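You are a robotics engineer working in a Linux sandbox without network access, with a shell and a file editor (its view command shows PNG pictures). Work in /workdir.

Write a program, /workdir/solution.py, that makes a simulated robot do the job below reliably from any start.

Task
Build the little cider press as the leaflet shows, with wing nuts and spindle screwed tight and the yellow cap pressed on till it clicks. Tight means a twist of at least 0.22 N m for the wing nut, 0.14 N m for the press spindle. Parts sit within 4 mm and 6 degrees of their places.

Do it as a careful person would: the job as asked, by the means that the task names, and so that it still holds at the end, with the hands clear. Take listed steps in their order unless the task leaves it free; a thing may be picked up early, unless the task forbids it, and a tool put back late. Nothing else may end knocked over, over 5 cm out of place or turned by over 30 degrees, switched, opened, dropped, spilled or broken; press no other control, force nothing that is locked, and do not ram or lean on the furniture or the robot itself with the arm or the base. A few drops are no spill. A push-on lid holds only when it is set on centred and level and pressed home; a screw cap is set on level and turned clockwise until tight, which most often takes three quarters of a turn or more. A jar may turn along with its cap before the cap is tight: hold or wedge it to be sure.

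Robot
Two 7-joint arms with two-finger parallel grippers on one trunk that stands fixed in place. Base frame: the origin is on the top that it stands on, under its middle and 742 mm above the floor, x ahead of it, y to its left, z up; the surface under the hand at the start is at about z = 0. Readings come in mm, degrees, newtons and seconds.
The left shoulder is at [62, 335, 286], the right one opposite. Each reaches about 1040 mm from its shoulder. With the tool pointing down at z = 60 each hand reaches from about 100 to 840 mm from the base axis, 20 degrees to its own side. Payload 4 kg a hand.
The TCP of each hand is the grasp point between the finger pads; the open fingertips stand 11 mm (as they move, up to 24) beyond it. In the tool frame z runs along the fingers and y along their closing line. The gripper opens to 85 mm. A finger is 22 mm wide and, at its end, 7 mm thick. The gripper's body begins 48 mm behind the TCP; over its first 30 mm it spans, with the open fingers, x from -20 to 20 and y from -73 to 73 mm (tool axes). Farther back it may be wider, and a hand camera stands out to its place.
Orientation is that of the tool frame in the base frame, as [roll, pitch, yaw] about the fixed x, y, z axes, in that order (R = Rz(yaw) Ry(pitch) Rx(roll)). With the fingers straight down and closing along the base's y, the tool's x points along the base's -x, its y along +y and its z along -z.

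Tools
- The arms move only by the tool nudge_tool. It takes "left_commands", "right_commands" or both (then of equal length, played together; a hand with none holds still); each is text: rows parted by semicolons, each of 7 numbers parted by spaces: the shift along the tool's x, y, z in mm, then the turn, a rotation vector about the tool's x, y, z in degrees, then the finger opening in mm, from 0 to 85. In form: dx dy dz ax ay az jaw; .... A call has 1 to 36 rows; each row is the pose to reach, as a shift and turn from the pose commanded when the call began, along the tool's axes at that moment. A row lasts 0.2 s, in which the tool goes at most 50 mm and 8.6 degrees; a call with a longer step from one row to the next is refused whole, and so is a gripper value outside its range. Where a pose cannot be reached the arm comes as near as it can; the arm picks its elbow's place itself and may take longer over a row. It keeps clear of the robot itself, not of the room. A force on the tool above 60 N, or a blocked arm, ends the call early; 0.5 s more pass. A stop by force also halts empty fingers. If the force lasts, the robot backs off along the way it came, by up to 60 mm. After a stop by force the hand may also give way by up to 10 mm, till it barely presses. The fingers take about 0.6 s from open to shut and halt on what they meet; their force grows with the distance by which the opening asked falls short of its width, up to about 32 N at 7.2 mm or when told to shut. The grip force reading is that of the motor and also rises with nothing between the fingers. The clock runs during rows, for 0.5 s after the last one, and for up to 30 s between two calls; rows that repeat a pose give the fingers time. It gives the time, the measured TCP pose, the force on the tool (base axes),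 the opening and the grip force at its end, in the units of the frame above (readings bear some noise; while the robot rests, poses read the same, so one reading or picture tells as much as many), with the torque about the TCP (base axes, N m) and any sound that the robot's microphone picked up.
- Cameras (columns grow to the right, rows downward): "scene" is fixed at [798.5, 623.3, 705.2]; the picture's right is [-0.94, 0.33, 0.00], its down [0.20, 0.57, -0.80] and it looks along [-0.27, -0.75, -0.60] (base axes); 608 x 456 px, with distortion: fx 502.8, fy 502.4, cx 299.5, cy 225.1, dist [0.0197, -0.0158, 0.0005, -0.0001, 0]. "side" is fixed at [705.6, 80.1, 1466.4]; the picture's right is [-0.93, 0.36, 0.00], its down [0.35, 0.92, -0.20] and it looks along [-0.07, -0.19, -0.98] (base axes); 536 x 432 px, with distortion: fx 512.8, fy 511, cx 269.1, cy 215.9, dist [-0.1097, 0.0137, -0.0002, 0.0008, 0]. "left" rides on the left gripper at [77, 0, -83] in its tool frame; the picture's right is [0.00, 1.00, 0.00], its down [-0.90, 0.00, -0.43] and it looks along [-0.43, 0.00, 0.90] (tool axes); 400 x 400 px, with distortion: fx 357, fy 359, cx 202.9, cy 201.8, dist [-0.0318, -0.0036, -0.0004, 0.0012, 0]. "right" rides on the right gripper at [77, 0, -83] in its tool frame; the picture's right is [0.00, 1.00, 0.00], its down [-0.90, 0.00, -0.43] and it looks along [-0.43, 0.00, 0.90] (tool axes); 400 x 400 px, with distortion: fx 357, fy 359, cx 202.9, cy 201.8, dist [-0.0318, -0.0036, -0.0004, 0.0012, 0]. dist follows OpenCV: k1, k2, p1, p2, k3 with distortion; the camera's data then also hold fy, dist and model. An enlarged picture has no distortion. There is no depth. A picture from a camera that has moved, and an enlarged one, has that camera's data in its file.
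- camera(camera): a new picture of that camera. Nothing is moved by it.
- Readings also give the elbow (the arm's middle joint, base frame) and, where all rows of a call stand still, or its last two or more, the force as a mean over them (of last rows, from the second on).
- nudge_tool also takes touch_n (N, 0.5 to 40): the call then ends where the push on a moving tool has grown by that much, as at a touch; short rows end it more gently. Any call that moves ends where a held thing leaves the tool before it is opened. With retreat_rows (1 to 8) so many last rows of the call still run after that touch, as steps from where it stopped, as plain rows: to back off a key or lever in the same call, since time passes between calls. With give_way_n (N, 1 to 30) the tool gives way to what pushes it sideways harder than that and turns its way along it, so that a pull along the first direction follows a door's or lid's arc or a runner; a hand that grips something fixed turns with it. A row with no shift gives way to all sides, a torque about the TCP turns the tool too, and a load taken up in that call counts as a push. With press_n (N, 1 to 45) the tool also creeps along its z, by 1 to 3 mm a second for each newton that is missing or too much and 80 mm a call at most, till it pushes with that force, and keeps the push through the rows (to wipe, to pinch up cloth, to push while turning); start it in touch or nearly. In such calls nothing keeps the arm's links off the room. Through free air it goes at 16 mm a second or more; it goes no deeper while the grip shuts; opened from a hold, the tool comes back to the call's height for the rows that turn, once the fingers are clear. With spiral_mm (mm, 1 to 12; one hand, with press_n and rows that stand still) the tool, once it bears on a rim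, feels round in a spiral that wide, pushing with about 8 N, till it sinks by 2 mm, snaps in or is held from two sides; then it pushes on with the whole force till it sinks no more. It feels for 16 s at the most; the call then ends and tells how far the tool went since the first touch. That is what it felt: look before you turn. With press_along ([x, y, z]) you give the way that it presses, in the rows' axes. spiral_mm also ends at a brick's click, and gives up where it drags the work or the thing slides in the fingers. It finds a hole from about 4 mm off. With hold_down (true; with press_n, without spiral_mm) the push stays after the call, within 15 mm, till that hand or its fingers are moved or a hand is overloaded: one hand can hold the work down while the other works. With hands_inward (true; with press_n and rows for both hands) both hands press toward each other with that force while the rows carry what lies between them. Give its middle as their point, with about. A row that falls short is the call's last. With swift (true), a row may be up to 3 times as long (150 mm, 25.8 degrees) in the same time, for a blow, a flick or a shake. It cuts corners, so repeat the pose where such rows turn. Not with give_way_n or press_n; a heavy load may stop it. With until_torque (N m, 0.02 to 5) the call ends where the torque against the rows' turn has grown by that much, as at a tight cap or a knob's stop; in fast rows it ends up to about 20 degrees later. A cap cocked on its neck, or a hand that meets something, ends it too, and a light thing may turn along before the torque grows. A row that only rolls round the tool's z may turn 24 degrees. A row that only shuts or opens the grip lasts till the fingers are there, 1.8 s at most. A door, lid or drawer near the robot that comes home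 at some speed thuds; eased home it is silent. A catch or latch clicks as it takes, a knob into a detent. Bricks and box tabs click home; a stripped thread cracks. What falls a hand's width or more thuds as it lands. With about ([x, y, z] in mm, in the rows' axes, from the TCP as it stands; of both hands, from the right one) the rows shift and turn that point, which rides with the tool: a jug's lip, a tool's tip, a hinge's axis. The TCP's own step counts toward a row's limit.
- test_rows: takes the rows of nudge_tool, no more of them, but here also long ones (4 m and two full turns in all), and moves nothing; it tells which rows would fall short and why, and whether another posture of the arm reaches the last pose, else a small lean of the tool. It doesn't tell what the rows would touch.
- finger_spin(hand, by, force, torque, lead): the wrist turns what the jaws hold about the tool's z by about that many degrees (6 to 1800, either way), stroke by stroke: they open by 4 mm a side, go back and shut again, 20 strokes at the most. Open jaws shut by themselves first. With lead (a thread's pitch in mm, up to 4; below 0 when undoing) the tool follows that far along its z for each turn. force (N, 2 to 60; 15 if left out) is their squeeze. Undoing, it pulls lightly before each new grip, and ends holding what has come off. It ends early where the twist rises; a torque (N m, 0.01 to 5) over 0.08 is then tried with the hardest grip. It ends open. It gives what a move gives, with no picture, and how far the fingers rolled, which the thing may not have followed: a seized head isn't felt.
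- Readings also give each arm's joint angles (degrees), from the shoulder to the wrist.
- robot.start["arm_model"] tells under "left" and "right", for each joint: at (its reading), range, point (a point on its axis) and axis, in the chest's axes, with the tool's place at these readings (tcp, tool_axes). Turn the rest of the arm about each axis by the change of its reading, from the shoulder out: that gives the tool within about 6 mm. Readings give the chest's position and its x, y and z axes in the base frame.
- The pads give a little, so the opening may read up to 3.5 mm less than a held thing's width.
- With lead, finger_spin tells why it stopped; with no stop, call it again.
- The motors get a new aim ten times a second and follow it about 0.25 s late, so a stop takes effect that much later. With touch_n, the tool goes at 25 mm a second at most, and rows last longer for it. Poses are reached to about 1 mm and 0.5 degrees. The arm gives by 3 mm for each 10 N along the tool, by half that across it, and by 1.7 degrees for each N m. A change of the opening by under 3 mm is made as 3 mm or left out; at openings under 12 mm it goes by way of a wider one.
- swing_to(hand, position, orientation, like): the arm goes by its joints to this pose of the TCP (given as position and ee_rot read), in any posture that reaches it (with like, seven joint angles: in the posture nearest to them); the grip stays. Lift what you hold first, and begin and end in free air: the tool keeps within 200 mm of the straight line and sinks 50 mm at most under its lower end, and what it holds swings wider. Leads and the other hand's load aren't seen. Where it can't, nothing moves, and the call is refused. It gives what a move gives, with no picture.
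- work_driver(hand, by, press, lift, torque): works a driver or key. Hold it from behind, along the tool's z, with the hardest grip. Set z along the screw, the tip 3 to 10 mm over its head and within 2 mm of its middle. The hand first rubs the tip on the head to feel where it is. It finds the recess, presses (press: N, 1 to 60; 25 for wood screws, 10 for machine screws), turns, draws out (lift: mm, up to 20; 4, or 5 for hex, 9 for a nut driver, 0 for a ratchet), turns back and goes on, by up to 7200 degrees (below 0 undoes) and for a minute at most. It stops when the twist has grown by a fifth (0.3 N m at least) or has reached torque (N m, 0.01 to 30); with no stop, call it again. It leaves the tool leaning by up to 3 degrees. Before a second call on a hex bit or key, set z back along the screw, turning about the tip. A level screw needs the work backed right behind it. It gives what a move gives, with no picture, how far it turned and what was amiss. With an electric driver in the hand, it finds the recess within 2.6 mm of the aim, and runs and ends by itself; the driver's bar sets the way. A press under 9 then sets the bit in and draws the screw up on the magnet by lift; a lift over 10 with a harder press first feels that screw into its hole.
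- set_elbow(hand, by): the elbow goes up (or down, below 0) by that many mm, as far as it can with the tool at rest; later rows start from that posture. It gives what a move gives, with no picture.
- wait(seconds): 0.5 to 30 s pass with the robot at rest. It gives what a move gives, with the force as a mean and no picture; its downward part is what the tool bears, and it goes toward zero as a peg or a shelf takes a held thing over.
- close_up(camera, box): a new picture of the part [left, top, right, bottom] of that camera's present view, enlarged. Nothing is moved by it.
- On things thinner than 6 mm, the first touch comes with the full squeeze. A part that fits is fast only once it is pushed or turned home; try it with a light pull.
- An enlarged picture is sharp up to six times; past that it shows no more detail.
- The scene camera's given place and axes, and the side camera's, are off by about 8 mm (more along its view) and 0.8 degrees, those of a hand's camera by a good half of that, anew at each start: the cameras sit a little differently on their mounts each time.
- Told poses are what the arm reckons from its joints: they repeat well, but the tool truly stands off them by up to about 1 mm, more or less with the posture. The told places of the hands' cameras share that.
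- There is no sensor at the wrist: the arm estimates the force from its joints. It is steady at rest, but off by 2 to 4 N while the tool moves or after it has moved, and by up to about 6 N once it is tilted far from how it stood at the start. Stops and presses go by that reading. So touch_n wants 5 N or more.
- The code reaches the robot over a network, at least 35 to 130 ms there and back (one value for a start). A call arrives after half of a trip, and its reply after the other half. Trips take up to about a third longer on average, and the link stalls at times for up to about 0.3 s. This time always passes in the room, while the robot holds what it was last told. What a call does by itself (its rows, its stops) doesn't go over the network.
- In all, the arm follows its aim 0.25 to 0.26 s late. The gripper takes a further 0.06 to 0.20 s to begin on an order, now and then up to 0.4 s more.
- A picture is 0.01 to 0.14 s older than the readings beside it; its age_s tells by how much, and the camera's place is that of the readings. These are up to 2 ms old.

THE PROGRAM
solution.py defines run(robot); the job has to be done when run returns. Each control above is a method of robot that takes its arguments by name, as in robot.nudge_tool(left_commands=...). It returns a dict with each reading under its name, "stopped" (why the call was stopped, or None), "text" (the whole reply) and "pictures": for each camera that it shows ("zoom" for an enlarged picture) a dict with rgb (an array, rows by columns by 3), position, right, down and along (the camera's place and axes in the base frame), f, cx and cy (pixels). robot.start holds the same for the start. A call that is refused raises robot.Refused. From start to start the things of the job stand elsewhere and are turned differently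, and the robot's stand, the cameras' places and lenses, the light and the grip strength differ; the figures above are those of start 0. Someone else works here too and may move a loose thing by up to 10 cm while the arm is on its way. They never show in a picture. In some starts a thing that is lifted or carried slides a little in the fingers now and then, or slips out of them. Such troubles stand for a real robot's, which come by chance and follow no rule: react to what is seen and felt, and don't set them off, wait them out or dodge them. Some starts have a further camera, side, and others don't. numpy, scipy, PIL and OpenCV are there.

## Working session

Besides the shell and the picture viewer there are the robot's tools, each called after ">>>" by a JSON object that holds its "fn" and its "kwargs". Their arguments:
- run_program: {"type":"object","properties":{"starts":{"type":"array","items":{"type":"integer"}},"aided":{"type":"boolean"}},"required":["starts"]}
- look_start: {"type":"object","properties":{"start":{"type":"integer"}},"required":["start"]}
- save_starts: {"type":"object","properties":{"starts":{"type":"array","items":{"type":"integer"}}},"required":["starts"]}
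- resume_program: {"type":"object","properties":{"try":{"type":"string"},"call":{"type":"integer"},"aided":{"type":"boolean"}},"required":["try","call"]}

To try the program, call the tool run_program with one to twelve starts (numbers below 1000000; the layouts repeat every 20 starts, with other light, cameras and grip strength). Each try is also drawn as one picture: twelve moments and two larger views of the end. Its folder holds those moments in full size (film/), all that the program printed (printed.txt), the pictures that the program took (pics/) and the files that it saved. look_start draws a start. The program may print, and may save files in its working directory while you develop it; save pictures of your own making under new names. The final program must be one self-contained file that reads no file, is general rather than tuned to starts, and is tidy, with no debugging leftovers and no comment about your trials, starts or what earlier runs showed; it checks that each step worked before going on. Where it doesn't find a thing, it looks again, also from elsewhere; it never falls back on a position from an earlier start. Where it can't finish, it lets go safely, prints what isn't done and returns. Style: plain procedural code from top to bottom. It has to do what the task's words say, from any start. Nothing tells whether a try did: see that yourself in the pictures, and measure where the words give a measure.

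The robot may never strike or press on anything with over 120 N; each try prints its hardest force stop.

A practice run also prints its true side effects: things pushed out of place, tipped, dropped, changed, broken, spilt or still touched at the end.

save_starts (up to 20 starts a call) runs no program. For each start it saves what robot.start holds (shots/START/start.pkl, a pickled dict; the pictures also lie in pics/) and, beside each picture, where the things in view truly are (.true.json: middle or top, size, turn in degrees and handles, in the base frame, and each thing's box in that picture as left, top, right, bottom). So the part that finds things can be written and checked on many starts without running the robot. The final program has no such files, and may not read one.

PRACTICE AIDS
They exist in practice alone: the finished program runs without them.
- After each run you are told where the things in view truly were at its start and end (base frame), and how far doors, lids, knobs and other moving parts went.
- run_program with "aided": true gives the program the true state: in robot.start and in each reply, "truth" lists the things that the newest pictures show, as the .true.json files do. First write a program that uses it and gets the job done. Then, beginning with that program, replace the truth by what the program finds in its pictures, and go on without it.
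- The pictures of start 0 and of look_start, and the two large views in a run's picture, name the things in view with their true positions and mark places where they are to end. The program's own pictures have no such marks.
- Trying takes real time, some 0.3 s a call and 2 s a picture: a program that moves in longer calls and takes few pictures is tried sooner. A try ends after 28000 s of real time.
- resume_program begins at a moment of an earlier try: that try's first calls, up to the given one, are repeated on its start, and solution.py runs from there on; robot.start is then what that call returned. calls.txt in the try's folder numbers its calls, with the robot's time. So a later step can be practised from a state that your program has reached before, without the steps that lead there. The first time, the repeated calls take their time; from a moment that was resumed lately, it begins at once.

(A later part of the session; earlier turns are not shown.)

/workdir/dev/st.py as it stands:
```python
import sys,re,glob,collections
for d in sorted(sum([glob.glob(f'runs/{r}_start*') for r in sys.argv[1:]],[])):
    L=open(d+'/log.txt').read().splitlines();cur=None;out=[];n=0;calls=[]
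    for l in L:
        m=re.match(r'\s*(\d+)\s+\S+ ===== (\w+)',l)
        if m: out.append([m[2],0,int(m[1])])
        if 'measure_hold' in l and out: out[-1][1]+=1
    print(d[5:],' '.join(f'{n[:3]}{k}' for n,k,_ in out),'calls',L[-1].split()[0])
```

>>> {"fn": "run_program", "kwargs": {"starts": [30,31,32,33,34,35,36,37,38,39,40,41]}}

```text
start 30: the program ran to its end; ended at 1457 s after 838 calls; force stops 0; side effects: none; picture: runs/028_start30/film.png
truly, at the start (base frame, mm): oak stave middle [627.0, -530.0, 65.0], turned 90.0 degrees; oak stave middle [627.0, -484.0, 65.0], turned 90.0 degrees; oak stave middle [627.0, -438.0, 65.0], turned 90.0 degrees; oak stave middle [627.0, -392.0, 65.0], turned 90.0 degrees; oak stave middle [627.0, -346.0, 65.0], turned 90.0 degrees; oak stave middle [559.0, -530.0, 65.0], turned 90.0 degrees; oak stave middle [559.0, -484.0, 65.0], turned 90.0 degrees; oak stave middle [559.0, -438.0, 65.0], turned 90.0 degrees; oak stave middle [559.0, -392.0, 65.0], turned 90.0 degrees; oak stave middle [559.0, -346.0, 65.0], turned 90.0 degrees; steel hoop middle [430.0, -435.0, 24.0], turned 90.0 degrees; pressing plate middle [410.0, 85.0, 41.0], turned 90.0 degrees; pressing block middle [395.0, 220.0, 40.0], turned 90.0 degrees; cross beam middle [615.0, -145.0, 22.0], turned 90.0 degrees; press handle middle [515.0, 115.0, 19.0], turned 90.0 degrees; wing nut middle [605.0, 130.0, 24.0], turned 90.0 degrees
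truly, at the end (base frame, mm): oak stave middle [490.0, -193.0, 91.0], turned 126.0 degrees; oak stave middle [455.0, -205.0, 91.0], turned -90.0 degrees; oak stave middle [512.0, -126.0, 91.0], turned -162.0 degrees; oak stave middle [490.0, -96.0, 91.0], turned -126.0 degrees; oak stave middle [420.0, -96.0, 91.0], turned 127.0 degrees; oak stave middle [512.0, -163.0, 91.0], turned 162.0 degrees; oak stave middle [420.0, -194.0, 91.0], turned -126.0 degrees; oak stave middle [398.0, -163.0, 91.0], turned -162.0 degrees; oak stave middle [398.0, -126.0, 91.0], turned 162.0 degrees; oak stave middle [455.0, -85.0, 91.0], turned -90.0 degrees; steel hoop middle [455.0, -145.0, 135.0], turned 119.0 degrees; pressing plate middle [455.0, -145.0, 87.0], turned 91.0 degrees; pressing block middle [455.0, -145.0, 100.0], turned 90.0 degrees; cross beam middle [455.0, -145.0, 180.0], turned 90.0 degrees; press handle middle [456.0, -145.0, 213.0], turned 90.0 degrees; wing nut middle [455.0, -37.0, 201.0], turned 67.0 degrees
 648 Trying again: the spindle has shifted.
 838 The press is built.

start 31: the program ran to its end; ended at 1483 s after 864 calls; force stops 0; side effects: none; picture: runs/028_start31/film.png
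truly, at the start (base frame, mm): oak stave middle [281.0, -323.0, 65.0], turned 45.0 degrees; oak stave middle [313.0, -291.0, 65.0], turned 45.0 degrees; oak stave middle [346.0, -258.0, 65.0], turned 45.0 degrees; oak stave middle [378.0, -226.0, 65.0], turned 45.0 degrees; oak stave middle [411.0, -193.0, 65.0], turned 45.0 degrees; oak stave middle [233.0, -275.0, 65.0], turned 45.0 degrees; oak stave middle [265.0, -243.0, 65.0], turned 45.0 degrees; oak stave middle [298.0, -210.0, 65.0], turned 45.0 degrees; oak stave middle [330.0, -177.0, 65.0], turned 45.0 degrees; oak stave middle [363.0, -145.0, 65.0], turned 45.0 degrees; steel hoop middle [209.0, -117.0, 24.0], turned 45.0 degrees; pressing plate middle [562.0, 265.0, 41.0], turned 45.0 degrees; pressing block middle [647.0, 371.0, 40.0], turned 45.0 degrees; cross beam middle [544.0, -42.0, 22.0], turned 45.0 degrees; press handle middle [658.0, 212.0, 19.0], turned 45.0 degrees; wing nut middle [732.0, 159.0, 24.0], turned 45.0 degrees
truly, at the end (base frame, mm): oak stave middle [422.0, 12.0, 91.0], turned 81.0 degrees; oak stave middle [389.0, 29.0, 91.0], turned 45.0 degrees; oak stave middle [485.0, 43.0, 91.0], turned -27.0 degrees; oak stave middle [490.0, 80.0, 91.0], turned 9.0 degrees; oak stave middle [441.0, 130.0, 91.0], turned 81.0 degrees; oak stave middle [459.0, 18.0, 91.0], turned 117.0 degrees; oak stave middle [372.0, 62.0, 91.0], turned 9.0 degrees; oak stave middle [378.0, 99.0, 91.0], turned -27.0 degrees; oak stave middle [404.0, 124.0, 91.0], turned 117.0 degrees; oak stave middle [474.0, 113.0, 91.0], turned -135.0 degrees; steel hoop middle [432.0, 72.0, 135.0], turned 44.0 degrees; pressing plate middle [433.0, 71.0, 87.0], turned 53.0 degrees; pressing block middle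 [433.0, 71.0, 100.0], turned 45.0 degrees; cross beam middle [432.0, 71.0, 180.0], turned 45.0 degrees; press handle middle [432.0, 70.0, 213.0], turned -132.0 degrees; wing nut middle [508.0, 147.0, 201.0], turned -88.0 degrees
 864 The press is built.

start 32: the program ran to its end; ended at 1403 s after 812 calls; force stops 0; side effects: none; picture: runs/028_start32/film.png
truly, at the start (base frame, mm): oak stave middle [627.0, -530.0, 65.0], turned 90.0 degrees; oak stave middle [627.0, -484.0, 65.0], turned 90.0 degrees; oak stave middle [627.0, -438.0, 65.0], turned 90.0 degrees; oak stave middle [627.0, -392.0, 65.0], turned 90.0 degrees; oak stave middle [627.0, -346.0, 65.0], turned 90.0 degrees; oak stave middle [559.0, -530.0, 65.0], turned 90.0 degrees; oak stave middle [559.0, -484.0, 65.0], turned 90.0 degrees; oak stave middle [559.0, -438.0, 65.0], turned 90.0 degrees; oak stave middle [559.0, -392.0, 65.0], turned 90.0 degrees; oak stave middle [559.0, -346.0, 65.0], turned 90.0 degrees; steel hoop middle [430.0, -435.0, 24.0], turned 90.0 degrees; pressing plate middle [410.0, 85.0, 41.0], turned 90.0 degrees; pressing block middle [395.0, 220.0, 40.0], turned 90.0 degrees; cross beam middle [615.0, -145.0, 22.0], turned 90.0 degrees; press handle middle [515.0, 115.0, 19.0], turned 90.0 degrees; wing nut middle [605.0, 130.0, 24.0], turned 90.0 degrees
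truly, at the end (base frame, mm): oak stave middle [491.0, -193.0, 91.0], turned 126.0 degrees; oak stave middle [455.0, -204.0, 91.0], turned -90.0 degrees; oak stave middle [512.0, -126.0, 91.0], turned -162.0 degrees; oak stave middle [491.0, -96.0, 91.0], turned -126.0 degrees; oak stave middle [420.0, -96.0, 91.0], turned 126.0 degrees; oak stave middle [512.0, -163.0, 91.0], turned 162.0 degrees; oak stave middle [420.0, -193.0, 91.0], turned -126.0 degrees; oak stave middle [398.0, -163.0, 91.0], turned -162.0 degrees; oak stave middle [398.0, -126.0, 91.0], turned 162.0 degrees; oak stave middle [455.0, -84.0, 91.0], turned -90.0 degrees; steel hoop middle [456.0, -144.0, 135.0], turned 117.0 degrees; pressing plate middle [456.0, -144.0, 87.0], turned 85.0 degrees; pressing block middle [455.0, -143.0, 100.0], turned 90.0 degrees; cross beam middle [456.0, -144.0, 180.0], turned 90.0 degrees; press handle middle [456.0, -145.0, 213.0], turned 92.0 degrees; wing nut middle [455.0, -36.0, 201.0], turned 157.0 degrees
 812 The press is built.

start 33: the program ran to its end; ended at 1402 s after 840 calls; force stops 0; side effects: none; picture: runs/028_start33/film.png
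truly, at the start (base frame, mm): oak stave middle [281.0, -323.0, 65.0], turned 45.0 degrees; oak stave middle [313.0, -291.0, 65.0], turned 45.0 degrees; oak stave middle [346.0, -258.0, 65.0], turned 45.0 degrees; oak stave middle [378.0, -225.0, 65.0], turned 45.0 degrees; oak stave middle [411.0, -193.0, 65.0], turned 45.0 degrees; oak stave middle [233.0, -275.0, 65.0], turned 45.0 degrees; oak stave middle [265.0, -242.0, 65.0], turned 45.0 degrees; oak stave middle [298.0, -210.0, 65.0], turned 45.0 degrees; oak stave middle [330.0, -177.0, 65.0], turned 45.0 degrees; oak stave middle [363.0, -145.0, 65.0], turned 45.0 degrees; steel hoop middle [209.0, -117.0, 24.0], turned 45.0 degrees; pressing plate middle [562.0, 265.0, 41.0], turned 45.0 degrees; pressing block middle [647.0, 371.0, 40.0], turned 45.0 degrees; cross beam middle [544.0, -42.0, 22.0], turned 45.0 degrees; press handle middle [658.0, 212.0, 19.0], turned 45.0 degrees; wing nut middle [732.0, 159.0, 24.0], turned 45.0 degrees
truly, at the end (base frame, mm): oak stave middle [422.0, 12.0, 91.0], turned 81.0 degrees; oak stave middle [389.0, 29.0, 91.0], turned 45.0 degrees; oak stave middle [485.0, 44.0, 91.0], turned -27.0 degrees; oak stave middle [491.0, 81.0, 91.0], turned 9.0 degrees; oak stave middle [441.0, 131.0, 91.0], turned 81.0 degrees; oak stave middle [459.0, 18.0, 91.0], turned 117.0 degrees; oak stave middle [372.0, 62.0, 91.0], turned 9.0 degrees; oak stave middle [378.0, 99.0, 91.0], turned -27.0 degrees; oak stave middle [404.0, 125.0, 91.0], turned 117.0 degrees; oak stave middle [474.0, 114.0, 91.0], turned -135.0 degrees; steel hoop middle [432.0, 72.0, 135.0], turned 49.0 degrees; pressing plate middle [432.0, 72.0, 87.0], turned 54.0 degrees; pressing block middle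 [431.0, 72.0, 100.0], turned -135.0 degrees; cross beam middle [432.0, 71.0, 180.0], turned 45.0 degrees; press handle middle [432.0, 72.0, 213.0], turned -134.0 degrees; wing nut middle [508.0, 148.0, 201.0], turned -97.0 degrees
 840 The press is built.

start 34: the program ran to its end; ended at 1508 s after 843 calls; force stops 0; side effects: none; picture: runs/028_start34/film.png
truly, at the start (base frame, mm): oak stave middle [577.0, -480.0, 65.0], turned 90.0 degrees; oak stave middle [577.0, -434.0, 65.0], turned 90.0 degrees; oak stave middle [577.0, -388.0, 65.0], turned 90.0 degrees; oak stave middle [577.0, -342.0, 65.0], turned 90.0 degrees; oak stave middle [577.0, -296.0, 65.0], turned 90.0 degrees; oak stave middle [509.0, -480.0, 65.0], turned 90.0 degrees; oak stave middle [509.0, -434.0, 65.0], turned 90.0 degrees; oak stave middle [509.0, -388.0, 65.0], turned 90.0 degrees; oak stave middle [509.0, -342.0, 65.0], turned 90.0 degrees; oak stave middle [509.0, -296.0, 65.0], turned 90.0 degrees; steel hoop middle [380.0, -385.0, 24.0], turned 90.0 degrees; pressing plate middle [360.0, 135.0, 41.0], turned 90.0 degrees; pressing block middle [345.0, 270.0, 40.0], turned 90.0 degrees; cross beam middle [565.0, -95.0, 22.0], turned 90.0 degrees; press handle middle [465.0, 165.0, 19.0], turned 90.0 degrees; wing nut middle [555.0, 180.0, 24.0], turned 90.0 degrees
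truly, at the end (base frame, mm): oak stave middle [440.0, -143.0, 91.0], turned -54.0 degrees; oak stave middle [406.0, -154.0, 91.0], turned -90.0 degrees; oak stave middle [462.0, -76.0, 91.0], turned -162.0 degrees; oak stave middle [441.0, -47.0, 91.0], turned -126.0 degrees; oak stave middle [349.0, -76.0, 91.0], turned -19.0 degrees; oak stave middle [462.0, -113.0, 91.0], turned 162.0 degrees; oak stave middle [370.0, -143.0, 91.0], turned -126.0 degrees; oak stave middle [349.0, -113.0, 91.0], turned -162.0 degrees; oak stave middle [370.0, -46.0, 91.0], turned 126.0 degrees; oak stave middle [405.0, -35.0, 91.0], turned 90.0 degrees; steel hoop middle [406.0, -94.0, 135.0], turned 119.0 degrees; pressing plate middle [406.0, -96.0, 87.0], turned 144.0 degrees; pressing block middle [405.0, -96.0, 100.0], turned 90.0 degrees; cross beam middle [406.0, -94.0, 180.0], turned 90.0 degrees; press handle middle [406.0, -95.0, 213.0], turned 89.0 degrees; wing nut middle [406.0, 13.0, 201.0], turned 129.0 degrees
 361 Trying again: the plate was not gripped.
 843 The press is built.

start 35: the program ran to its end; ended at 1446 s after 850 calls; force stops 0; side effects: none; picture: runs/028_start35/film.png
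truly, at the start (base frame, mm): oak stave middle [627.0, -530.0, 65.0], turned 90.0 degrees; oak stave middle [627.0, -484.0, 65.0], turned 90.0 degrees; oak stave middle [627.0, -438.0, 65.0], turned 90.0 degrees; oak stave middle [627.0, -392.0, 65.0], turned 90.0 degrees; oak stave middle [627.0, -346.0, 65.0], turned 90.0 degrees; oak stave middle [559.0, -530.0, 65.0], turned 90.0 degrees; oak stave middle [559.0, -484.0, 65.0], turned 90.0 degrees; oak stave middle [559.0, -438.0, 65.0], turned 90.0 degrees; oak stave middle [559.0, -392.0, 65.0], turned 90.0 degrees; oak stave middle [559.0, -346.0, 65.0], turned 90.0 degrees; steel hoop middle [430.0, -435.0, 24.0], turned 90.0 degrees; pressing plate middle [410.0, 85.0, 41.0], turned 90.0 degrees; pressing block middle [395.0, 220.0, 40.0], turned 90.0 degrees; cross beam middle [615.0, -145.0, 22.0], turned 90.0 degrees; press handle middle [515.0, 115.0, 19.0], turned 90.0 degrees; wing nut middle [605.0, 130.0, 24.0], turned 90.0 degrees
truly, at the end (base frame, mm): oak stave middle [490.0, -193.0, 91.0], turned 126.0 degrees; oak stave middle [455.0, -205.0, 91.0], turned -90.0 degrees; oak stave middle [512.0, -126.0, 91.0], turned -162.0 degrees; oak stave middle [490.0, -96.0, 91.0], turned -126.0 degrees; oak stave middle [398.0, -126.0, 91.0], turned 162.0 degrees; oak stave middle [512.0, -163.0, 91.0], turned 162.0 degrees; oak stave middle [420.0, -193.0, 91.0], turned -126.0 degrees; oak stave middle [398.0, -163.0, 91.0], turned -162.0 degrees; oak stave middle [420.0, -96.0, 91.0], turned 126.0 degrees; oak stave middle [455.0, -84.0, 91.0], turned -90.0 degrees; steel hoop middle [455.0, -145.0, 135.0], turned 121.0 degrees; pressing plate middle [456.0, -144.0, 87.0], turned 86.0 degrees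; pressing block middle [456.0, -144.0, 100.0], turned 90.0 degrees; cross beam middle [455.0, -145.0, 180.0], turned 90.0 degrees; press handle middle [455.0, -146.0, 213.0], turned 93.0 degrees; wing nut middle [455.0, -36.0, 201.0], turned 66.0 degrees
 850 The press is built.

start 36: the program ran to its end; ended at 2973 s after 1401 calls; force stops 0; side effects: none; picture: runs/028_start36/film.png
truly, at the start (base frame, mm): oak stave middle [281.0, -323.0, 65.0], turned 45.0 degrees; oak stave middle [313.0, -291.0, 65.0], turned 45.0 degrees; oak stave middle [346.0, -258.0, 65.0], turned 45.0 degrees; oak stave middle [378.0, -225.0, 65.0], turned 45.0 degrees; oak stave middle [411.0, -193.0, 65.0], turned 45.0 degrees; oak stave middle [233.0, -275.0, 65.0], turned 45.0 degrees; oak stave middle [265.0, -242.0, 65.0], turned 45.0 degrees; oak stave middle [298.0, -210.0, 65.0], turned 45.0 degrees; oak stave middle [330.0, -177.0, 65.0], turned 45.0 degrees; oak stave middle [363.0, -145.0, 65.0], turned 45.0 degrees; steel hoop middle [209.0, -117.0, 24.0], turned 45.0 degrees; pressing plate middle [562.0, 265.0, 41.0], turned 45.0 degrees; pressing block middle [647.0, 371.0, 40.0], turned 45.0 degrees; cross beam middle [544.0, -42.0, 22.0], turned 45.0 degrees; press handle middle [658.0, 212.0, 19.0], turned 45.0 degrees; wing nut middle [732.0, 159.0, 24.0], turned 45.0 degrees
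truly, at the end (base frame, mm): oak stave middle [421.0, 12.0, 91.0], turned 81.0 degrees; oak stave middle [389.0, 29.0, 91.0], turned 45.0 degrees; oak stave middle [484.0, 44.0, 91.0], turned -27.0 degrees; oak stave middle [490.0, 80.0, 91.0], turned 8.0 degrees; oak stave middle [474.0, 114.0, 91.0], turned 44.0 degrees; oak stave middle [458.0, 18.0, 91.0], turned 117.0 degrees; oak stave middle [371.0, 62.0, 91.0], turned 9.0 degrees; oak stave middle [378.0, 99.0, 91.0], turned -27.0 degrees; oak stave middle [441.0, 130.0, 91.0], turned 81.0 degrees; oak stave middle [404.0, 125.0, 91.0], turned 115.0 degrees; steel hoop middle [431.0, 71.0, 135.0], turned 44.0 degrees; pressing plate middle [431.0, 71.0, 87.0], turned 44.0 degrees; pressing block middle [432.0, 72.0, 100.0], turned 45.0 degrees; cross beam middle [432.0, 72.0, 180.0], turned 45.0 degrees; press handle middle [658.0, 212.0, 19.0], turned 45.0 degrees; wing nut middle [508.0, 147.0, 201.0], turned -94.0 degrees
 142 Trying again: the stave slipped out of the fingers.
 183 Trying again: the stave needs another grip.
 220 Trying again: the stave was not gripped.
 250 Trying again: the stave needs another grip.
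 296 Trying again: the stave cannot be set in as it lies in the fingers.
 335 Trying again: the stave was not gripped.
 399 Trying again: the stave slipped out of the fingers.
rt @ pose(yaw=angle * (k + 1) / count) for k in range(count)], jaw, **options)
  File "solution.py", line 1673, in send
    r=_send(hand,poses,jaw,**o);return r
  File "solution.py", line 705, in send
    reply = note(state["robot"].nudge_tool(**{hand + "_commands": text}, **options))
                 ~~~~~~~~~~~~~~~~~~~~~~~~~^^^^^^^^^^^^^^^^^^^^^^^^^^^^^^^^^^^^^^^^^
  File "solution.py", line 1720, in f
    if _tm.time()-_T0>_GUARD[0] or _N[0]>_GUARD[1]: raise RuntimeError('dev guard')
                                                    ^^^^^^^^^^^^^^^^^^^^^^^^^^^^^^^
RuntimeError: dev guard

start 37: the program ran to its end; ended at 1470 s after 834 calls; force stops 0; side effects: none; picture: runs/028_start37/film.png
truly, at the start (base frame, mm): oak stave middle [281.0, -323.0, 65.0], turned 45.0 degrees; oak stave middle [313.0, -291.0, 65.0], turned 45.0 degrees; oak stave middle [346.0, -258.0, 65.0], turned 45.0 degrees; oak stave middle [378.0, -226.0, 65.0], turned 45.0 degrees; oak stave middle [411.0, -193.0, 65.0], turned 45.0 degrees; oak stave middle [233.0, -275.0, 65.0], turned 45.0 degrees; oak stave middle [265.0, -243.0, 65.0], turned 45.0 degrees; oak stave middle [298.0, -210.0, 65.0], turned 45.0 degrees; oak stave middle [330.0, -177.0, 65.0], turned 45.0 degrees; oak stave middle [363.0, -145.0, 65.0], turned 45.0 degrees; steel hoop middle [209.0, -117.0, 24.0], turned 45.0 degrees; pressing plate middle [562.0, 265.0, 41.0], turned 45.0 degrees; pressing block middle [647.0, 371.0, 40.0], turned 45.0 degrees; cross beam middle [544.0, -42.0, 22.0], turned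 45.0 degrees; press handle middle [658.0, 212.0, 19.0], turned 45.0 degrees; wing nut middle [732.0, 159.0, 24.0], turned 45.0 degrees
truly, at the end (base frame, mm): oak stave middle [422.0, 12.0, 91.0], turned 81.0 degrees; oak stave middle [389.0, 29.0, 91.0], turned 45.0 degrees; oak stave middle [485.0, 44.0, 91.0], turned -27.0 degrees; oak stave middle [490.0, 80.0, 91.0], turned 9.0 degrees; oak stave middle [441.0, 130.0, 91.0], turned 81.0 degrees; oak stave middle [459.0, 18.0, 91.0], turned 117.0 degrees; oak stave middle [372.0, 61.0, 91.0], turned 9.0 degrees; oak stave middle [378.0, 98.0, 91.0], turned -27.0 degrees; oak stave middle [404.0, 124.0, 91.0], turned 117.0 degrees; oak stave middle [474.0, 113.0, 91.0], turned -135.0 degrees; steel hoop middle [431.0, 72.0, 135.0], turned 45.0 degrees; pressing plate middle [432.0, 71.0, 87.0], turned 45.0 degrees; pressing block middle [432.0, 71.0, 100.0], turned 45.0 degrees; cross beam middle [431.0, 71.0, 180.0], turned 45.0 degrees; press handle middle [432.0, 71.0, 213.0], turned 53.0 degrees; wing nut middle [508.0, 147.0, 201.0], turned -94.0 degrees
 381 Trying again: the block is not where it was seen.
 834 The press is built.

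start 38: the program ran to its end; ended at 1476 s after 856 calls; force stops 0; side effects: none; picture: runs/028_start38/film.png
truly, at the start (base frame, mm): oak stave middle [627.0, -530.0, 65.0], turned 90.0 degrees; oak stave middle [627.0, -484.0, 65.0], turned 90.0 degrees; oak stave middle [627.0, -438.0, 65.0], turned 90.0 degrees; oak stave middle [627.0, -392.0, 65.0], turned 90.0 degrees; oak stave middle [627.0, -346.0, 65.0], turned 90.0 degrees; oak stave middle [559.0, -530.0, 65.0], turned 90.0 degrees; oak stave middle [559.0, -484.0, 65.0], turned 90.0 degrees; oak stave middle [559.0, -438.0, 65.0], turned 90.0 degrees; oak stave middle [559.0, -392.0, 65.0], turned 90.0 degrees; oak stave middle [559.0, -346.0, 65.0], turned 90.0 degrees; steel hoop middle [430.0, -435.0, 24.0], turned 90.0 degrees; pressing plate middle [410.0, 85.0, 41.0], turned 90.0 degrees; pressing block middle [395.0, 220.0, 40.0], turned 90.0 degrees; cross beam middle [615.0, -145.0, 22.0], turned 90.0 degrees; press handle middle [515.0, 115.0, 19.0], turned 90.0 degrees; wing nut middle [605.0, 130.0, 24.0], turned 90.0 degrees
truly, at the end (base frame, mm): oak stave middle [490.0, -193.0, 91.0], turned 126.0 degrees; oak stave middle [455.0, -205.0, 91.0], turned -90.0 degrees; oak stave middle [512.0, -126.0, 91.0], turned -162.0 degrees; oak stave middle [490.0, -96.0, 91.0], turned -126.0 degrees; oak stave middle [419.0, -96.0, 91.0], turned 126.0 degrees; oak stave middle [512.0, -163.0, 91.0], turned 162.0 degrees; oak stave middle [419.0, -193.0, 91.0], turned -126.0 degrees; oak stave middle [398.0, -162.0, 91.0], turned -162.0 degrees; oak stave middle [398.0, -126.0, 91.0], turned 162.0 degrees; oak stave middle [455.0, -85.0, 91.0], turned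 -90.0 degrees; steel hoop middle [456.0, -144.0, 135.0], turned 111.0 degrees; pressing plate middle [455.0, -145.0, 87.0], turned 94.0 degrees; pressing block middle [455.0, -145.0, 100.0], turned 90.0 degrees; cross beam middle [455.0, -145.0, 180.0], turned 90.0 degrees; press handle middle [456.0, -145.0, 213.0], turned 83.0 degrees; wing nut middle [455.0, -36.0, 201.0], turned 128.0 degrees
 220 Trying again: the stave slipped out of the fingers.
 440 Trying again: the beam is not where it was seen.
 856 The press is built.

start 39: the program ran to its end; ended at 1599 s after 923 calls; force stops 0; side effects: none; picture: runs/028_start39/film.png
truly, at the start (base frame, mm): oak stave middle [627.0, -530.0, 65.0], turned 90.0 degrees; oak stave middle [627.0, -484.0, 65.0], turned 90.0 degrees; oak stave middle [627.0, -438.0, 65.0], turned 90.0 degrees; oak stave middle [627.0, -392.0, 65.0], turned 90.0 degrees; oak stave middle [627.0, -346.0, 65.0], turned 90.0 degrees; oak stave middle [559.0, -530.0, 65.0], turned 90.0 degrees; oak stave middle [559.0, -484.0, 65.0], turned 90.0 degrees; oak stave middle [559.0, -438.0, 65.0], turned 90.0 degrees; oak stave middle [559.0, -392.0, 65.0], turned 90.0 degrees; oak stave middle [559.0, -346.0, 65.0], turned 90.0 degrees; steel hoop middle [430.0, -435.0, 24.0], turned 90.0 degrees; pressing plate middle [410.0, 85.0, 41.0], turned 90.0 degrees; pressing block middle [395.0, 220.0, 40.0], turned 90.0 degrees; cross beam middle [615.0, -145.0, 22.0], turned 90.0 degrees; press handle middle [515.0, 115.0, 19.0], turned 90.0 degrees; wing nut middle [605.0, 130.0, 24.0], turned 90.0 degrees
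truly, at the end (base frame, mm): oak stave middle [490.0, -193.0, 91.0], turned 126.0 degrees; oak stave middle [455.0, -205.0, 91.0], turned -90.0 degrees; oak stave middle [512.0, -127.0, 91.0], turned -162.0 degrees; oak stave middle [490.0, -97.0, 91.0], turned -126.0 degrees; oak stave middle [419.0, -96.0, 91.0], turned 126.0 degrees; oak stave middle [512.0, -163.0, 91.0], turned 162.0 degrees; oak stave middle [419.0, -193.0, 91.0], turned -126.0 degrees; oak stave middle [398.0, -163.0, 91.0], turned -162.0 degrees; oak stave middle [398.0, -126.0, 91.0], turned 162.0 degrees; oak stave middle [455.0, -85.0, 91.0], turned -90.0 degrees; steel hoop middle [454.0, -146.0, 135.0], turned 120.0 degrees; pressing plate middle [454.0, -146.0, 87.0], turned -35.0 degrees; pressing block middle [455.0, -146.0, 100.0], turned 90.0 degrees; cross beam middle [455.0, -145.0, 180.0], turned 90.0 degrees; press handle middle [455.0, -145.0, 213.0], turned 93.0 degrees; wing nut middle [455.0, -37.0, 201.0], turned 95.0 degrees
 276 Trying again: the stave slipped out of the fingers.
 408 Trying again: the block is not where it was seen.
 923 The press is built.

start 40: the program ran to its end; ended at 1475 s after 837 calls; force stops 0; side effects: none; picture: runs/028_start40/film.png
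truly, at the start (base frame, mm): oak stave middle [627.0, -530.0, 65.0], turned 90.0 degrees; oak stave middle [627.0, -484.0, 65.0], turned 90.0 degrees; oak stave middle [627.0, -438.0, 65.0], turned 90.0 degrees; oak stave middle [627.0, -392.0, 65.0], turned 90.0 degrees; oak stave middle [627.0, -346.0, 65.0], turned 90.0 degrees; oak stave middle [559.0, -530.0, 65.0], turned 90.0 degrees; oak stave middle [559.0, -484.0, 65.0], turned 90.0 degrees; oak stave middle [559.0, -438.0, 65.0], turned 90.0 degrees; oak stave middle [559.0, -392.0, 65.0], turned 90.0 degrees; oak stave middle [559.0, -346.0, 65.0], turned 90.0 degrees; steel hoop middle [430.0, -435.0, 24.0], turned 90.0 degrees; pressing plate middle [410.0, 85.0, 41.0], turned 90.0 degrees; pressing block middle [395.0, 220.0, 40.0], turned 90.0 degrees; cross beam middle [615.0, -145.0, 22.0], turned 90.0 degrees; press handle middle [515.0, 115.0, 19.0], turned 90.0 degrees; wing nut middle [605.0, 130.0, 24.0], turned 90.0 degrees
truly, at the end (base frame, mm): oak stave middle [490.0, -193.0, 91.0], turned 126.0 degrees; oak stave middle [455.0, -205.0, 91.0], turned -90.0 degrees; oak stave middle [512.0, -126.0, 91.0], turned -162.0 degrees; oak stave middle [490.0, -96.0, 91.0], turned -126.0 degrees; oak stave middle [419.0, -96.0, 91.0], turned 126.0 degrees; oak stave middle [512.0, -163.0, 91.0], turned 162.0 degrees; oak stave middle [419.0, -193.0, 91.0], turned -126.0 degrees; oak stave middle [398.0, -163.0, 91.0], turned -162.0 degrees; oak stave middle [398.0, -126.0, 91.0], turned 162.0 degrees; oak stave middle [454.0, -85.0, 91.0], turned -90.0 degrees; steel hoop middle [455.0, -145.0, 135.0], turned 120.0 degrees; pressing plate middle [455.0, -145.0, 87.0], turned -37.0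 degrees; pressing block middle [455.0, -145.0, 100.0], turned 90.0 degrees; cross beam middle [455.0, -144.0, 180.0], turned 90.0 degrees; press handle middle [455.0, -144.0, 213.0], turned 92.0 degrees; wing nut middle [455.0, -37.0, 201.0], turned 158.0 degrees
 389 Trying again: the left hand was stopped in row 4 (left hand): the held thing left the tool; the commanded pose is now the measured one.
 837 The press is built.

start 41: the program ran to its end; ended at 1422 s after 843 calls; force stops 0; side effects: none; picture: runs/028_start41/film.png
truly, at the start (base frame, mm): oak stave middle [627.0, -530.0, 65.0], turned 90.0 degrees; oak stave middle [627.0, -484.0, 65.0], turned 90.0 degrees; oak stave middle [627.0, -438.0, 65.0], turned 90.0 degrees; oak stave middle [627.0, -392.0, 65.0], turned 90.0 degrees; oak stave middle [627.0, -346.0, 65.0], turned 90.0 degrees; oak stave middle [559.0, -530.0, 65.0], turned 90.0 degrees; oak stave middle [559.0, -484.0, 65.0], turned 90.0 degrees; oak stave middle [559.0, -438.0, 65.0], turned 90.0 degrees; oak stave middle [559.0, -392.0, 65.0], turned 90.0 degrees; oak stave middle [559.0, -346.0, 65.0], turned 90.0 degrees; steel hoop middle [430.0, -435.0, 24.0], turned 90.0 degrees; pressing plate middle [410.0, 85.0, 41.0], turned 90.0 degrees; pressing block middle [395.0, 220.0, 40.0], turned 90.0 degrees; cross beam middle [615.0, -145.0, 22.0], turned 90.0 degrees; press handle middle [515.0, 115.0, 19.0], turned 90.0 degrees; wing nut middle [605.0, 130.0, 24.0], turned 90.0 degrees
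truly, at the end (base frame, mm): oak stave middle [490.0, -193.0, 91.0], turned 126.0 degrees; oak stave middle [455.0, -205.0, 91.0], turned -91.0 degrees; oak stave middle [512.0, -126.0, 91.0], turned -162.0 degrees; oak stave middle [491.0, -96.0, 91.0], turned -126.0 degrees; oak stave middle [419.0, -96.0, 91.0], turned 126.0 degrees; oak stave middle [512.0, -163.0, 91.0], turned 162.0 degrees; oak stave middle [420.0, -193.0, 91.0], turned -126.0 degrees; oak stave middle [398.0, -163.0, 91.0], turned -162.0 degrees; oak stave middle [398.0, -126.0, 91.0], turned 162.0 degrees; oak stave middle [455.0, -85.0, 91.0], turned -90.0 degrees; steel hoop middle [456.0, -144.0, 135.0], turned 124.0 degrees; pressing plate middle [455.0, -144.0, 87.0], turned 88.0 degrees; pressing block middle [455.0, -144.0, 100.0], turned 90.0 degrees; cross beam middle [456.0, -145.0, 180.0], turned 90.0 degrees; press handle middle [456.0, -146.0, 213.0], turned 89.0 degrees; wing nut middle [455.0, -36.0, 201.0], turned 119.0 degrees
 843 The press is built.
```

```bash
cd /workdir; python3 dev/st.py 028 | cut -c1-200; awk '$1>=130 && $1<=420' runs/028_start36/log.txt | grep -vE "^ *[0-9]+ +[0-9.]+ +send" | cut -c1-230 | head -90
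```

```text
028_start30 sta1 sta1 sta1 sta1 sta1 sta1 sta1 sta1 sta1 sta1 hoo1 pla1 blo1 bea1 nut1 nut1 spi0 spi1 han1 cap1 calls 838
028_start31 sta1 sta1 sta1 sta1 sta1 sta1 sta1 sta1 sta1 sta1 hoo1 pla1 blo1 bea1 nut1 nut1 spi1 han1 cap1 calls 864
028_start32 sta1 sta1 sta1 sta1 sta1 sta1 sta1 sta1 sta1 sta1 hoo1 pla1 blo1 bea1 nut1 nut1 spi1 han1 cap1 calls 812
028_start33 sta6 sta1 sta1 sta1 sta1 sta1 sta1 sta1 sta1 sta1 hoo1 pla1 blo1 bea1 nut1 nut2 spi1 han1 cap2 calls 840
028_start34 sta1 sta1 sta1 sta1 sta1 sta1 sta1 sta1 sta1 sta1 hoo1 pla0 pla1 blo1 bea1 nut1 nut2 spi1 han1 cap1 calls 843
028_start35 sta2 sta1 sta1 sta1 sta1 sta1 sta1 sta1 sta1 sta1 hoo1 pla1 blo1 bea1 nut1 nut1 spi1 han1 cap1 calls 850
028_start36 sta0 sta0 sta0 sta0 sta2 sta0 sta2 sta0 sta1 sta1 sta1 sta1 sta1 sta1 sta1 sta1 sta1 hoo1 pla1 blo1 bea1 nut1 nut1 spi1 calls 1401
028_start37 sta1 sta1 sta1 sta1 sta1 sta1 sta1 sta1 sta1 sta1 hoo1 pla1 blo0 blo1 bea1 nut1 nut1 spi1 han1 cap1 calls 834
028_start38 sta1 sta1 sta1 sta1 sta0 sta1 sta1 sta1 sta1 sta1 sta1 hoo1 pla1 blo1 bea0 bea1 nut1 nut1 spi1 han1 cap1 calls 856
028_start39 sta1 sta1 sta1 sta1 sta1 sta1 sta1 sta0 sta1 sta1 sta1 hoo1 pla1 blo0 blo1 bea1 nut1 nut1 spi1 han1 cap1 calls 923
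028_start40 sta1 sta1 sta1 sta1 sta1 sta1 sta1 sta1 sta1 sta1 hoo1 pla1 blo0 blo1 bea1 nut1 nut1 spi1 han1 cap1 calls 837
028_start41 sta1 sta1 sta1 sta1 sta1 sta1 sta1 sta1 sta1 sta1 hoo1 pla1 blo1 bea1 nut1 nut1 spi1 han1 cap1 calls 843
 131  256.1 find_leaflet v[33, 34, 35, 36] q0.12 0.49 0.05 0.19 0.09 0.06 0.08 0.04 0.14 [('leaflet', array([-287.4, -158. ,   -4.6,    3.6,    0.8,   -0.4]))] 
 131  256.1 ===== stave real 570
 131  256.1 plan stave 20 goals left w30/46 grip [ -0.    0.  116.6  90.    0.  180. ] tool [ 363.2 -144.3  128.6 -135.     0.   180. ] joints [-31.2, 0.3, -0.3, 78.9, -0.2, 100.8, -86.0] 
 135  268.8 inspect left stave [ 363.3 -144.5   12.   135.     0.    -0. ] d [-0.2  0.1 -0.  -0.   0.   0. ] v[37] q0.79 0.79 0.32 
 139  272.6 inspect left stave [ 363.1 -144.6   12.   134.9    0.    -0. ] d [ 0.1  0.2 -0.   0.   0.  -0. ] v[38] q0.86 0.86 0.28 
 142  277.7 ## Trying again: the stave slipped out of the fingers.
 142  277.7 ===== stave real 602
 156  302.4 spot stave v[39, 40, 41, 42] 0.29[255, 178, 64, 0] 
 165  320.2 pin_down stave None v[43, 44, 45] best 0.24 raw 0.36 cpu 6
 165  320.2 spot stave v[39, 40, 41, 42] 0.55[104, 111, 20, 89] 0.39[121, 262, 60, 19] cpu 18
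 174  359.1 pin_down stave ([104, 112, 20, 90], array([ 399.3, -118.3,   19.5,  -45.8,   -0.6,  -89.9])) v[46, 47, 48] best 0.75 raw 0.75 
 174  359.1 search stave [152.  86. 187.] True missing 1 cpu 30
 174  359.1 plan stave 20 goals None 
 174  359.1 plan stave 220 goals right w30/46 grip [  0.   20.  109.6  90.   88.  180. ] tool [ 395.8 -121.4   39.5   44.2   -2.1  179.4] joints [-3.0, 39.2, -61.5, 93.2, 29.9, 69.0, 85.2] 
 177  371.0 inspect right stave [474.4 -44.5  19.5 -45.7  -0.6  90.2] d [-0.6 -0.3 -0.3  0.1  0.1  0. ] v[49] q0.88 0.87 0.43 
 181  374.6 inspect right stave [474.3 -44.1  19.5 -45.6  -0.6  90.3] d [-0.3 -0.5 -0.1  0.1  0.2  0. ] v[50] q0.78 0.70 0.71 
 183  377.1 ## Trying again: the stave needs another grip.
 183  377.1 plan stave 112 goals right w30/46 grip [  0.  -21.5 117.5 -90.   56.  180. ] tool [ 300.7  -52.6   39.5  135.   -34.  -180. ] joints [15.2, 34.2, -22.9, 116.5, 25.0, 31.6, -11.4] 
 183  377.1 resting_place [180, -70, 18, 90] 
 186  386.9 let_go stave in press frame [179.7 -17.7  19.3   0.2   0.1  89.9]
 188  389.9 ===== stave real 785
 200  407.9 spot stave v[51, 52, 53, 54]  
 200  407.9 spot stave v[51, 52, 53, 54] 0.60[180, -71, 17, 90] 0.36[149, -61, 25, 88] cpu 17
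 209  441.6 pin_down stave ([180, -71, 19, 90], array([291. , -43.3,  18.5,  44.7,  -1.9, -89.9])) v[55, 56, 57] best 0.66 raw 0.66 
 209  441.6 search stave [180. -70.  19.] True missing 1 cpu 23
 209  441.6 plan stave 20 goals right w30/39 grip [  0.2  22.1 117.5  90.   56.  180. ] tool [299.5 -52.6  40.5 136.  -34.1 177.7] joints [56.4, 16.2, -3.0, 109.0, 7.6, 57.5, -118.6] 
 213  455.6 inspect right stave [217.1  30.8  18.5  44.5  -1.8  90.1] d [-0.4 -0.3  0.3 -0.  -0.2 -0. ] v[58] q0.76 0.76 0.38 
 217  459.1 inspect right stave [216.9  30.5  18.4  44.5  -1.7  90.2] d [-0.4 -0.3  0.1  0.1  0.  -0.1] v[59] q0.73 0.73 0.35 
 220  463.3 ## Trying again: the stave was not gripped.
 220  463.3 ===== stave real 886
 232  481.9 spot stave v[60, 61, 62, 63]  
 232  481.9 spot stave v[60, 61, 62, 63] 0.61[181, -76, 18, 89] cpu 18
 241  516.8 pin_down stave ([181, -76, 19, 90], array([292.9, -33.2,  19. ,  55.2,  -3.8, -89.7])) v[64, 65, 66] best 0.65 raw 0.65 
 241  516.8 search stave [180. -71.  19.] True missing 1 cpu 24
 241  516.8 plan stave 20 goals None 
 241  516.8 plan stave 276 goals right w30/46 grip [  0.1 -20.2 109.7  90.  -88.  180. ] tool [202.2  28.3  39.7 145.1   1.7 176.2] joints [46.6, 17.9, -17.5, 107.6, -0.4, 57.5, 112.2] 
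 244  527.0 inspect right stave [291.8 -33.1  18.3  55.2  -3.4 -89.8] d [-0.6  0.6  0.9 -0.1 -0.1  0.4] v[67] q0.73 0.43 0.37 
 248  530.7 inspect right stave [291.7 -33.6  18.2  55.   -3.  -89.8] d [-0.5  0.7 -0.2 -0.1  0.2  0.4] v[68] q0.87 0.87 0.44 
 250  533.5 ## Trying again: the stave needs another grip.
 250  533.5 plan stave 136 goals right w30/46 grip [  0.   21.5 117.5  90.   56.  180. ] tool [300.7 -52.6  39.5 135.  -34.  180. ] joints [66.7, 31.0, -4.9, 119.6, 11.3, 27.2, 64.7] 
 250  533.5 resting_place [180, -70, 18, 90] 
 252  540.1 let_go stave in press frame [ 179.7  -17.6   18.9 -180.     0.   -90. ]
 254  543.0 ===== stave real 1009
 266  560.5 spot stave v[69, 70, 71, 72]  cpu 3
 266  560.5 spot stave v[69, 70, 71, 72] 0.63[179, -69, 17, 90] 0.39[149, -60, 24, 88] cpu 18
 275  595.5 pin_down stave ([180, -69, 19, 90], array([ 292.3,  -44.3,   18.7, -135.6,    2.7,   89.9])) v[73, 74, 75] best 0.67 raw 0.67 
 275  595.5 search stave [180. -70.  19.] True missing 1 cpu 24
 275  595.5 plan stave 20 goals right w30/39 grip [ -0.3 -22.2 103.5  90.  -56.  180. ] tool [ 290.8  -43.8   40.9  -43.8   34.1 -176.8] joints [42.7, 18.2, -21.0, 107.7, 0.8, 57.3, 111.2] 
 280  611.4 inspect right stave [ 219.1   30.7   17.8 -135.7    2.1  -90.3] d [-0.2  1.1  0.1 -0.2  0.1 -0.6] v[76] q0.80 0.01 -0.05 
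 284  615.0 inspect right stave [ 218.9   31.    17.7 -135.8    1.3  -90.3] d [ 0.1  1.4 -0.3  0.   0.2 -0.8] v[77] q0.77 -0.01 0.04 
 291  631.2 measure_hold right stave w 30.0 d [-0.   0.2  0.1  0.4  0.1 -0.1] free [ 2.6  0.9 -4.5  1.2  0.7  0.1] v[78] q0.52 0.18 0.39 0.22 0.20 0.64 
 296  636.2 measure_hold right stave w 30.0 d [ 3.   0.6 -5.4  0.6  1.   0.3] free [ 3.   0.6 -5.4  0.6  1.   0.3] v[79] q0.55 0.38 0.33 0.36 0.69 0.69 
 296  636.2 ## Trying again: the stave cannot be set in as it lies in the fingers.
 296  636.2 plan stave 116 goals right w30/46 grip [ -0.  -21.5 117.5 -90.   56.  180. ] tool [ 300.7  -52.6   39.5  135.   -34.  -180. ] joints [0.9, 53.1, -39.2, 90.9, -35.0, 49.0, 114.9] 
 296  636.2 resting_place [180, -70, 18, 90] 
 300  652.2 let_go stave in press frame [ 179.7 -122.6   15.2   -0.2   -0.1  -90.2]
 302  654.5 ===== stave real 1187
 314  672.5 spot stave v[80, 81, 82, 83]  
 314  672.5 spot stave v[80, 81, 82, 83] 0.64[179, -64, 17, 90] 0.45[151, -63, 15, 89] cpu 17
 324  708.3 pin_down stave ([179, -64, 19, 90], array([296. , -47.8,  18.5,  44.3,  -2.1, -89.6])) v[84, 85, 86] best 0.69 raw 0.69 
 324  708.3 search stave [180. -70.  15.] True missing 1 cpu 23
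 324  708.3 plan stave 20 goals right w30/46 grip [  0.2  22.2 117.5  90.   56.  180. ] tool [304.4 -57.2  40.6 135.7 -34.4 177.5] joints [81.4, 16.9, 30.5, 110.1, -3.7, 57.1, -106.3] 
 328  722.0 inspect right stave [222.7  27.1  18.5  44.1  -2.   90.2] d [-0.2 -0.8  0.2 -0.3 -0.2 -0.1] v[87] q0.80 0.80 0.37 
 332  725.4 inspect right stave [222.4  26.9  18.4  44.   -1.8  90.2] d [-0.3 -0.4 -0.   0.  -0.1 -0.1] v[88] q0.81 0.81 0.23 
 335  729.3 ## Trying again: the stave was not gripped.
 335  729.3 ===== stave real 1289
 339  743.0 swing [-21.6, 13.2, 2.2, 73.2, -0.6, 93.4, 1.1]
 353  766.8 spot stave v[89, 90, 91, 92]  
 353  766.8 spot stave v[89, 90, 91, 92] 0.62[182, -70, 18, 90] 0.32[151, -60, 21, 94] cpu 18
 362  801.5 pin_down stave ([182, -70, 19, 90], array([293.2, -41.2,  18.9,  50.6,  -3.4, -89.7])) v[93, 94, 95] best 0.66 raw 0.66 
 362  801.5 search stave [179. -64.  19.] True missing 1 cpu 24
 362  801.5 plan stave 20 goals right w30/39 grip [   0.4   22.5  113.5  -90.   -56.  -180. ] tool [ 299.3  -47.4   41.3  -37.    34.2 -175.8] joints [22.5, 24.4, -50.5, 107.3, 15.1, 58.9, 95.9] 
 366  816.6 inspect right stave [212.1  25.4  18.   50.5  -2.8  90.3] d [ 0.  -1.4  0.  -0.  -0.1 -0.6] v[96] q0.72 0.01 0.02 
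 370  820.2 inspect right stave [211.8  25.6  17.4  50.6  -2.3  90.1] d [-0.1 -1.8 -0.3 -0.2  0.  -0.5] v[97] q0.70 0.04 -0.01 
 377  835.4 measure_hold right stave w 30.0 d [0.2 0.2 0.1 0.4 0.3 0.1] free [ 1.7  1.1 -2.4  1.7  0.4 -0.1] v[98] q0.57 0.54 0.66 0.56 0.61 0.55 
 382  840.4 measure_hold right stave w 30.0 d [-0.1  0.3  0.   0.3  0.6 -0. ] free [ 0.5  0.7  0.3  1.4 -1.4 -0.5] v[99] q0.57 0.52 0.39 0.65 0.65 0.65 
 385  845.3 let_go stave in press frame [-18.1 -57.4  37.2 -17.8  -0.1  -0.1]
 389  848.7 locate right stave [-0.3 -0.1  0.   0.   0.2 -1.2] v[100] q0.84 0.84 0.84 
 389  848.7 ===== stave real 1460
 389  848.7 plan stave 18 goals right w30/46 grip [   0.     0.   116.6  -90.     0.  -180. ] tool [ 411.3 -192.7  128.6   44.9    0.   180. ] joints [-11.7, 64.5, -61.0, 88.4, -6.6, 47.9, 95.0] 
 393  856.0 inspect right stave [ 411.1 -192.7   12.   135.1    0.     0. ] d [ 0.2  0.1 -0.   0.   0.   0.1] v[101] q0.73 0.73 0.23 
 397  859.8 inspect right stave [ 410.6 -192.8   12.   134.     0.     0. ] d [ 0.3  0.4 -0.   0.   0.  -1. ] v[102] q0.68 0.68 0.19 
 399  862.6 ## Trying again: the stave slipped out of the fingers.
 399  862.6 ===== stave real 1478
 411  882.4 spot stave v[103, 104, 105, 106] 0.58[201, 172, 64, 0] 
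 420  899.2 pin_down stave ([201, 173, 64, 0], array([ 410.9, -193.4,   12. ,  134.8,    0. ,    0. ])) v[107, 108, 109] best 0.64 raw 0.64 cpu 4
 420  899.2 search stave [200. 173.  98.] True missing 1 cpu 7
 420  899.2 plan stave 18 goals right w30/46 grip [  0.    0.  116.6 -90.    0.  180. ] tool [ 410.9 -193.4  128.6   44.8    0.   180. ] joints [-21.5, 31.7, -58.5, 106.7, 24.1, 59.4, 90.8] 
```

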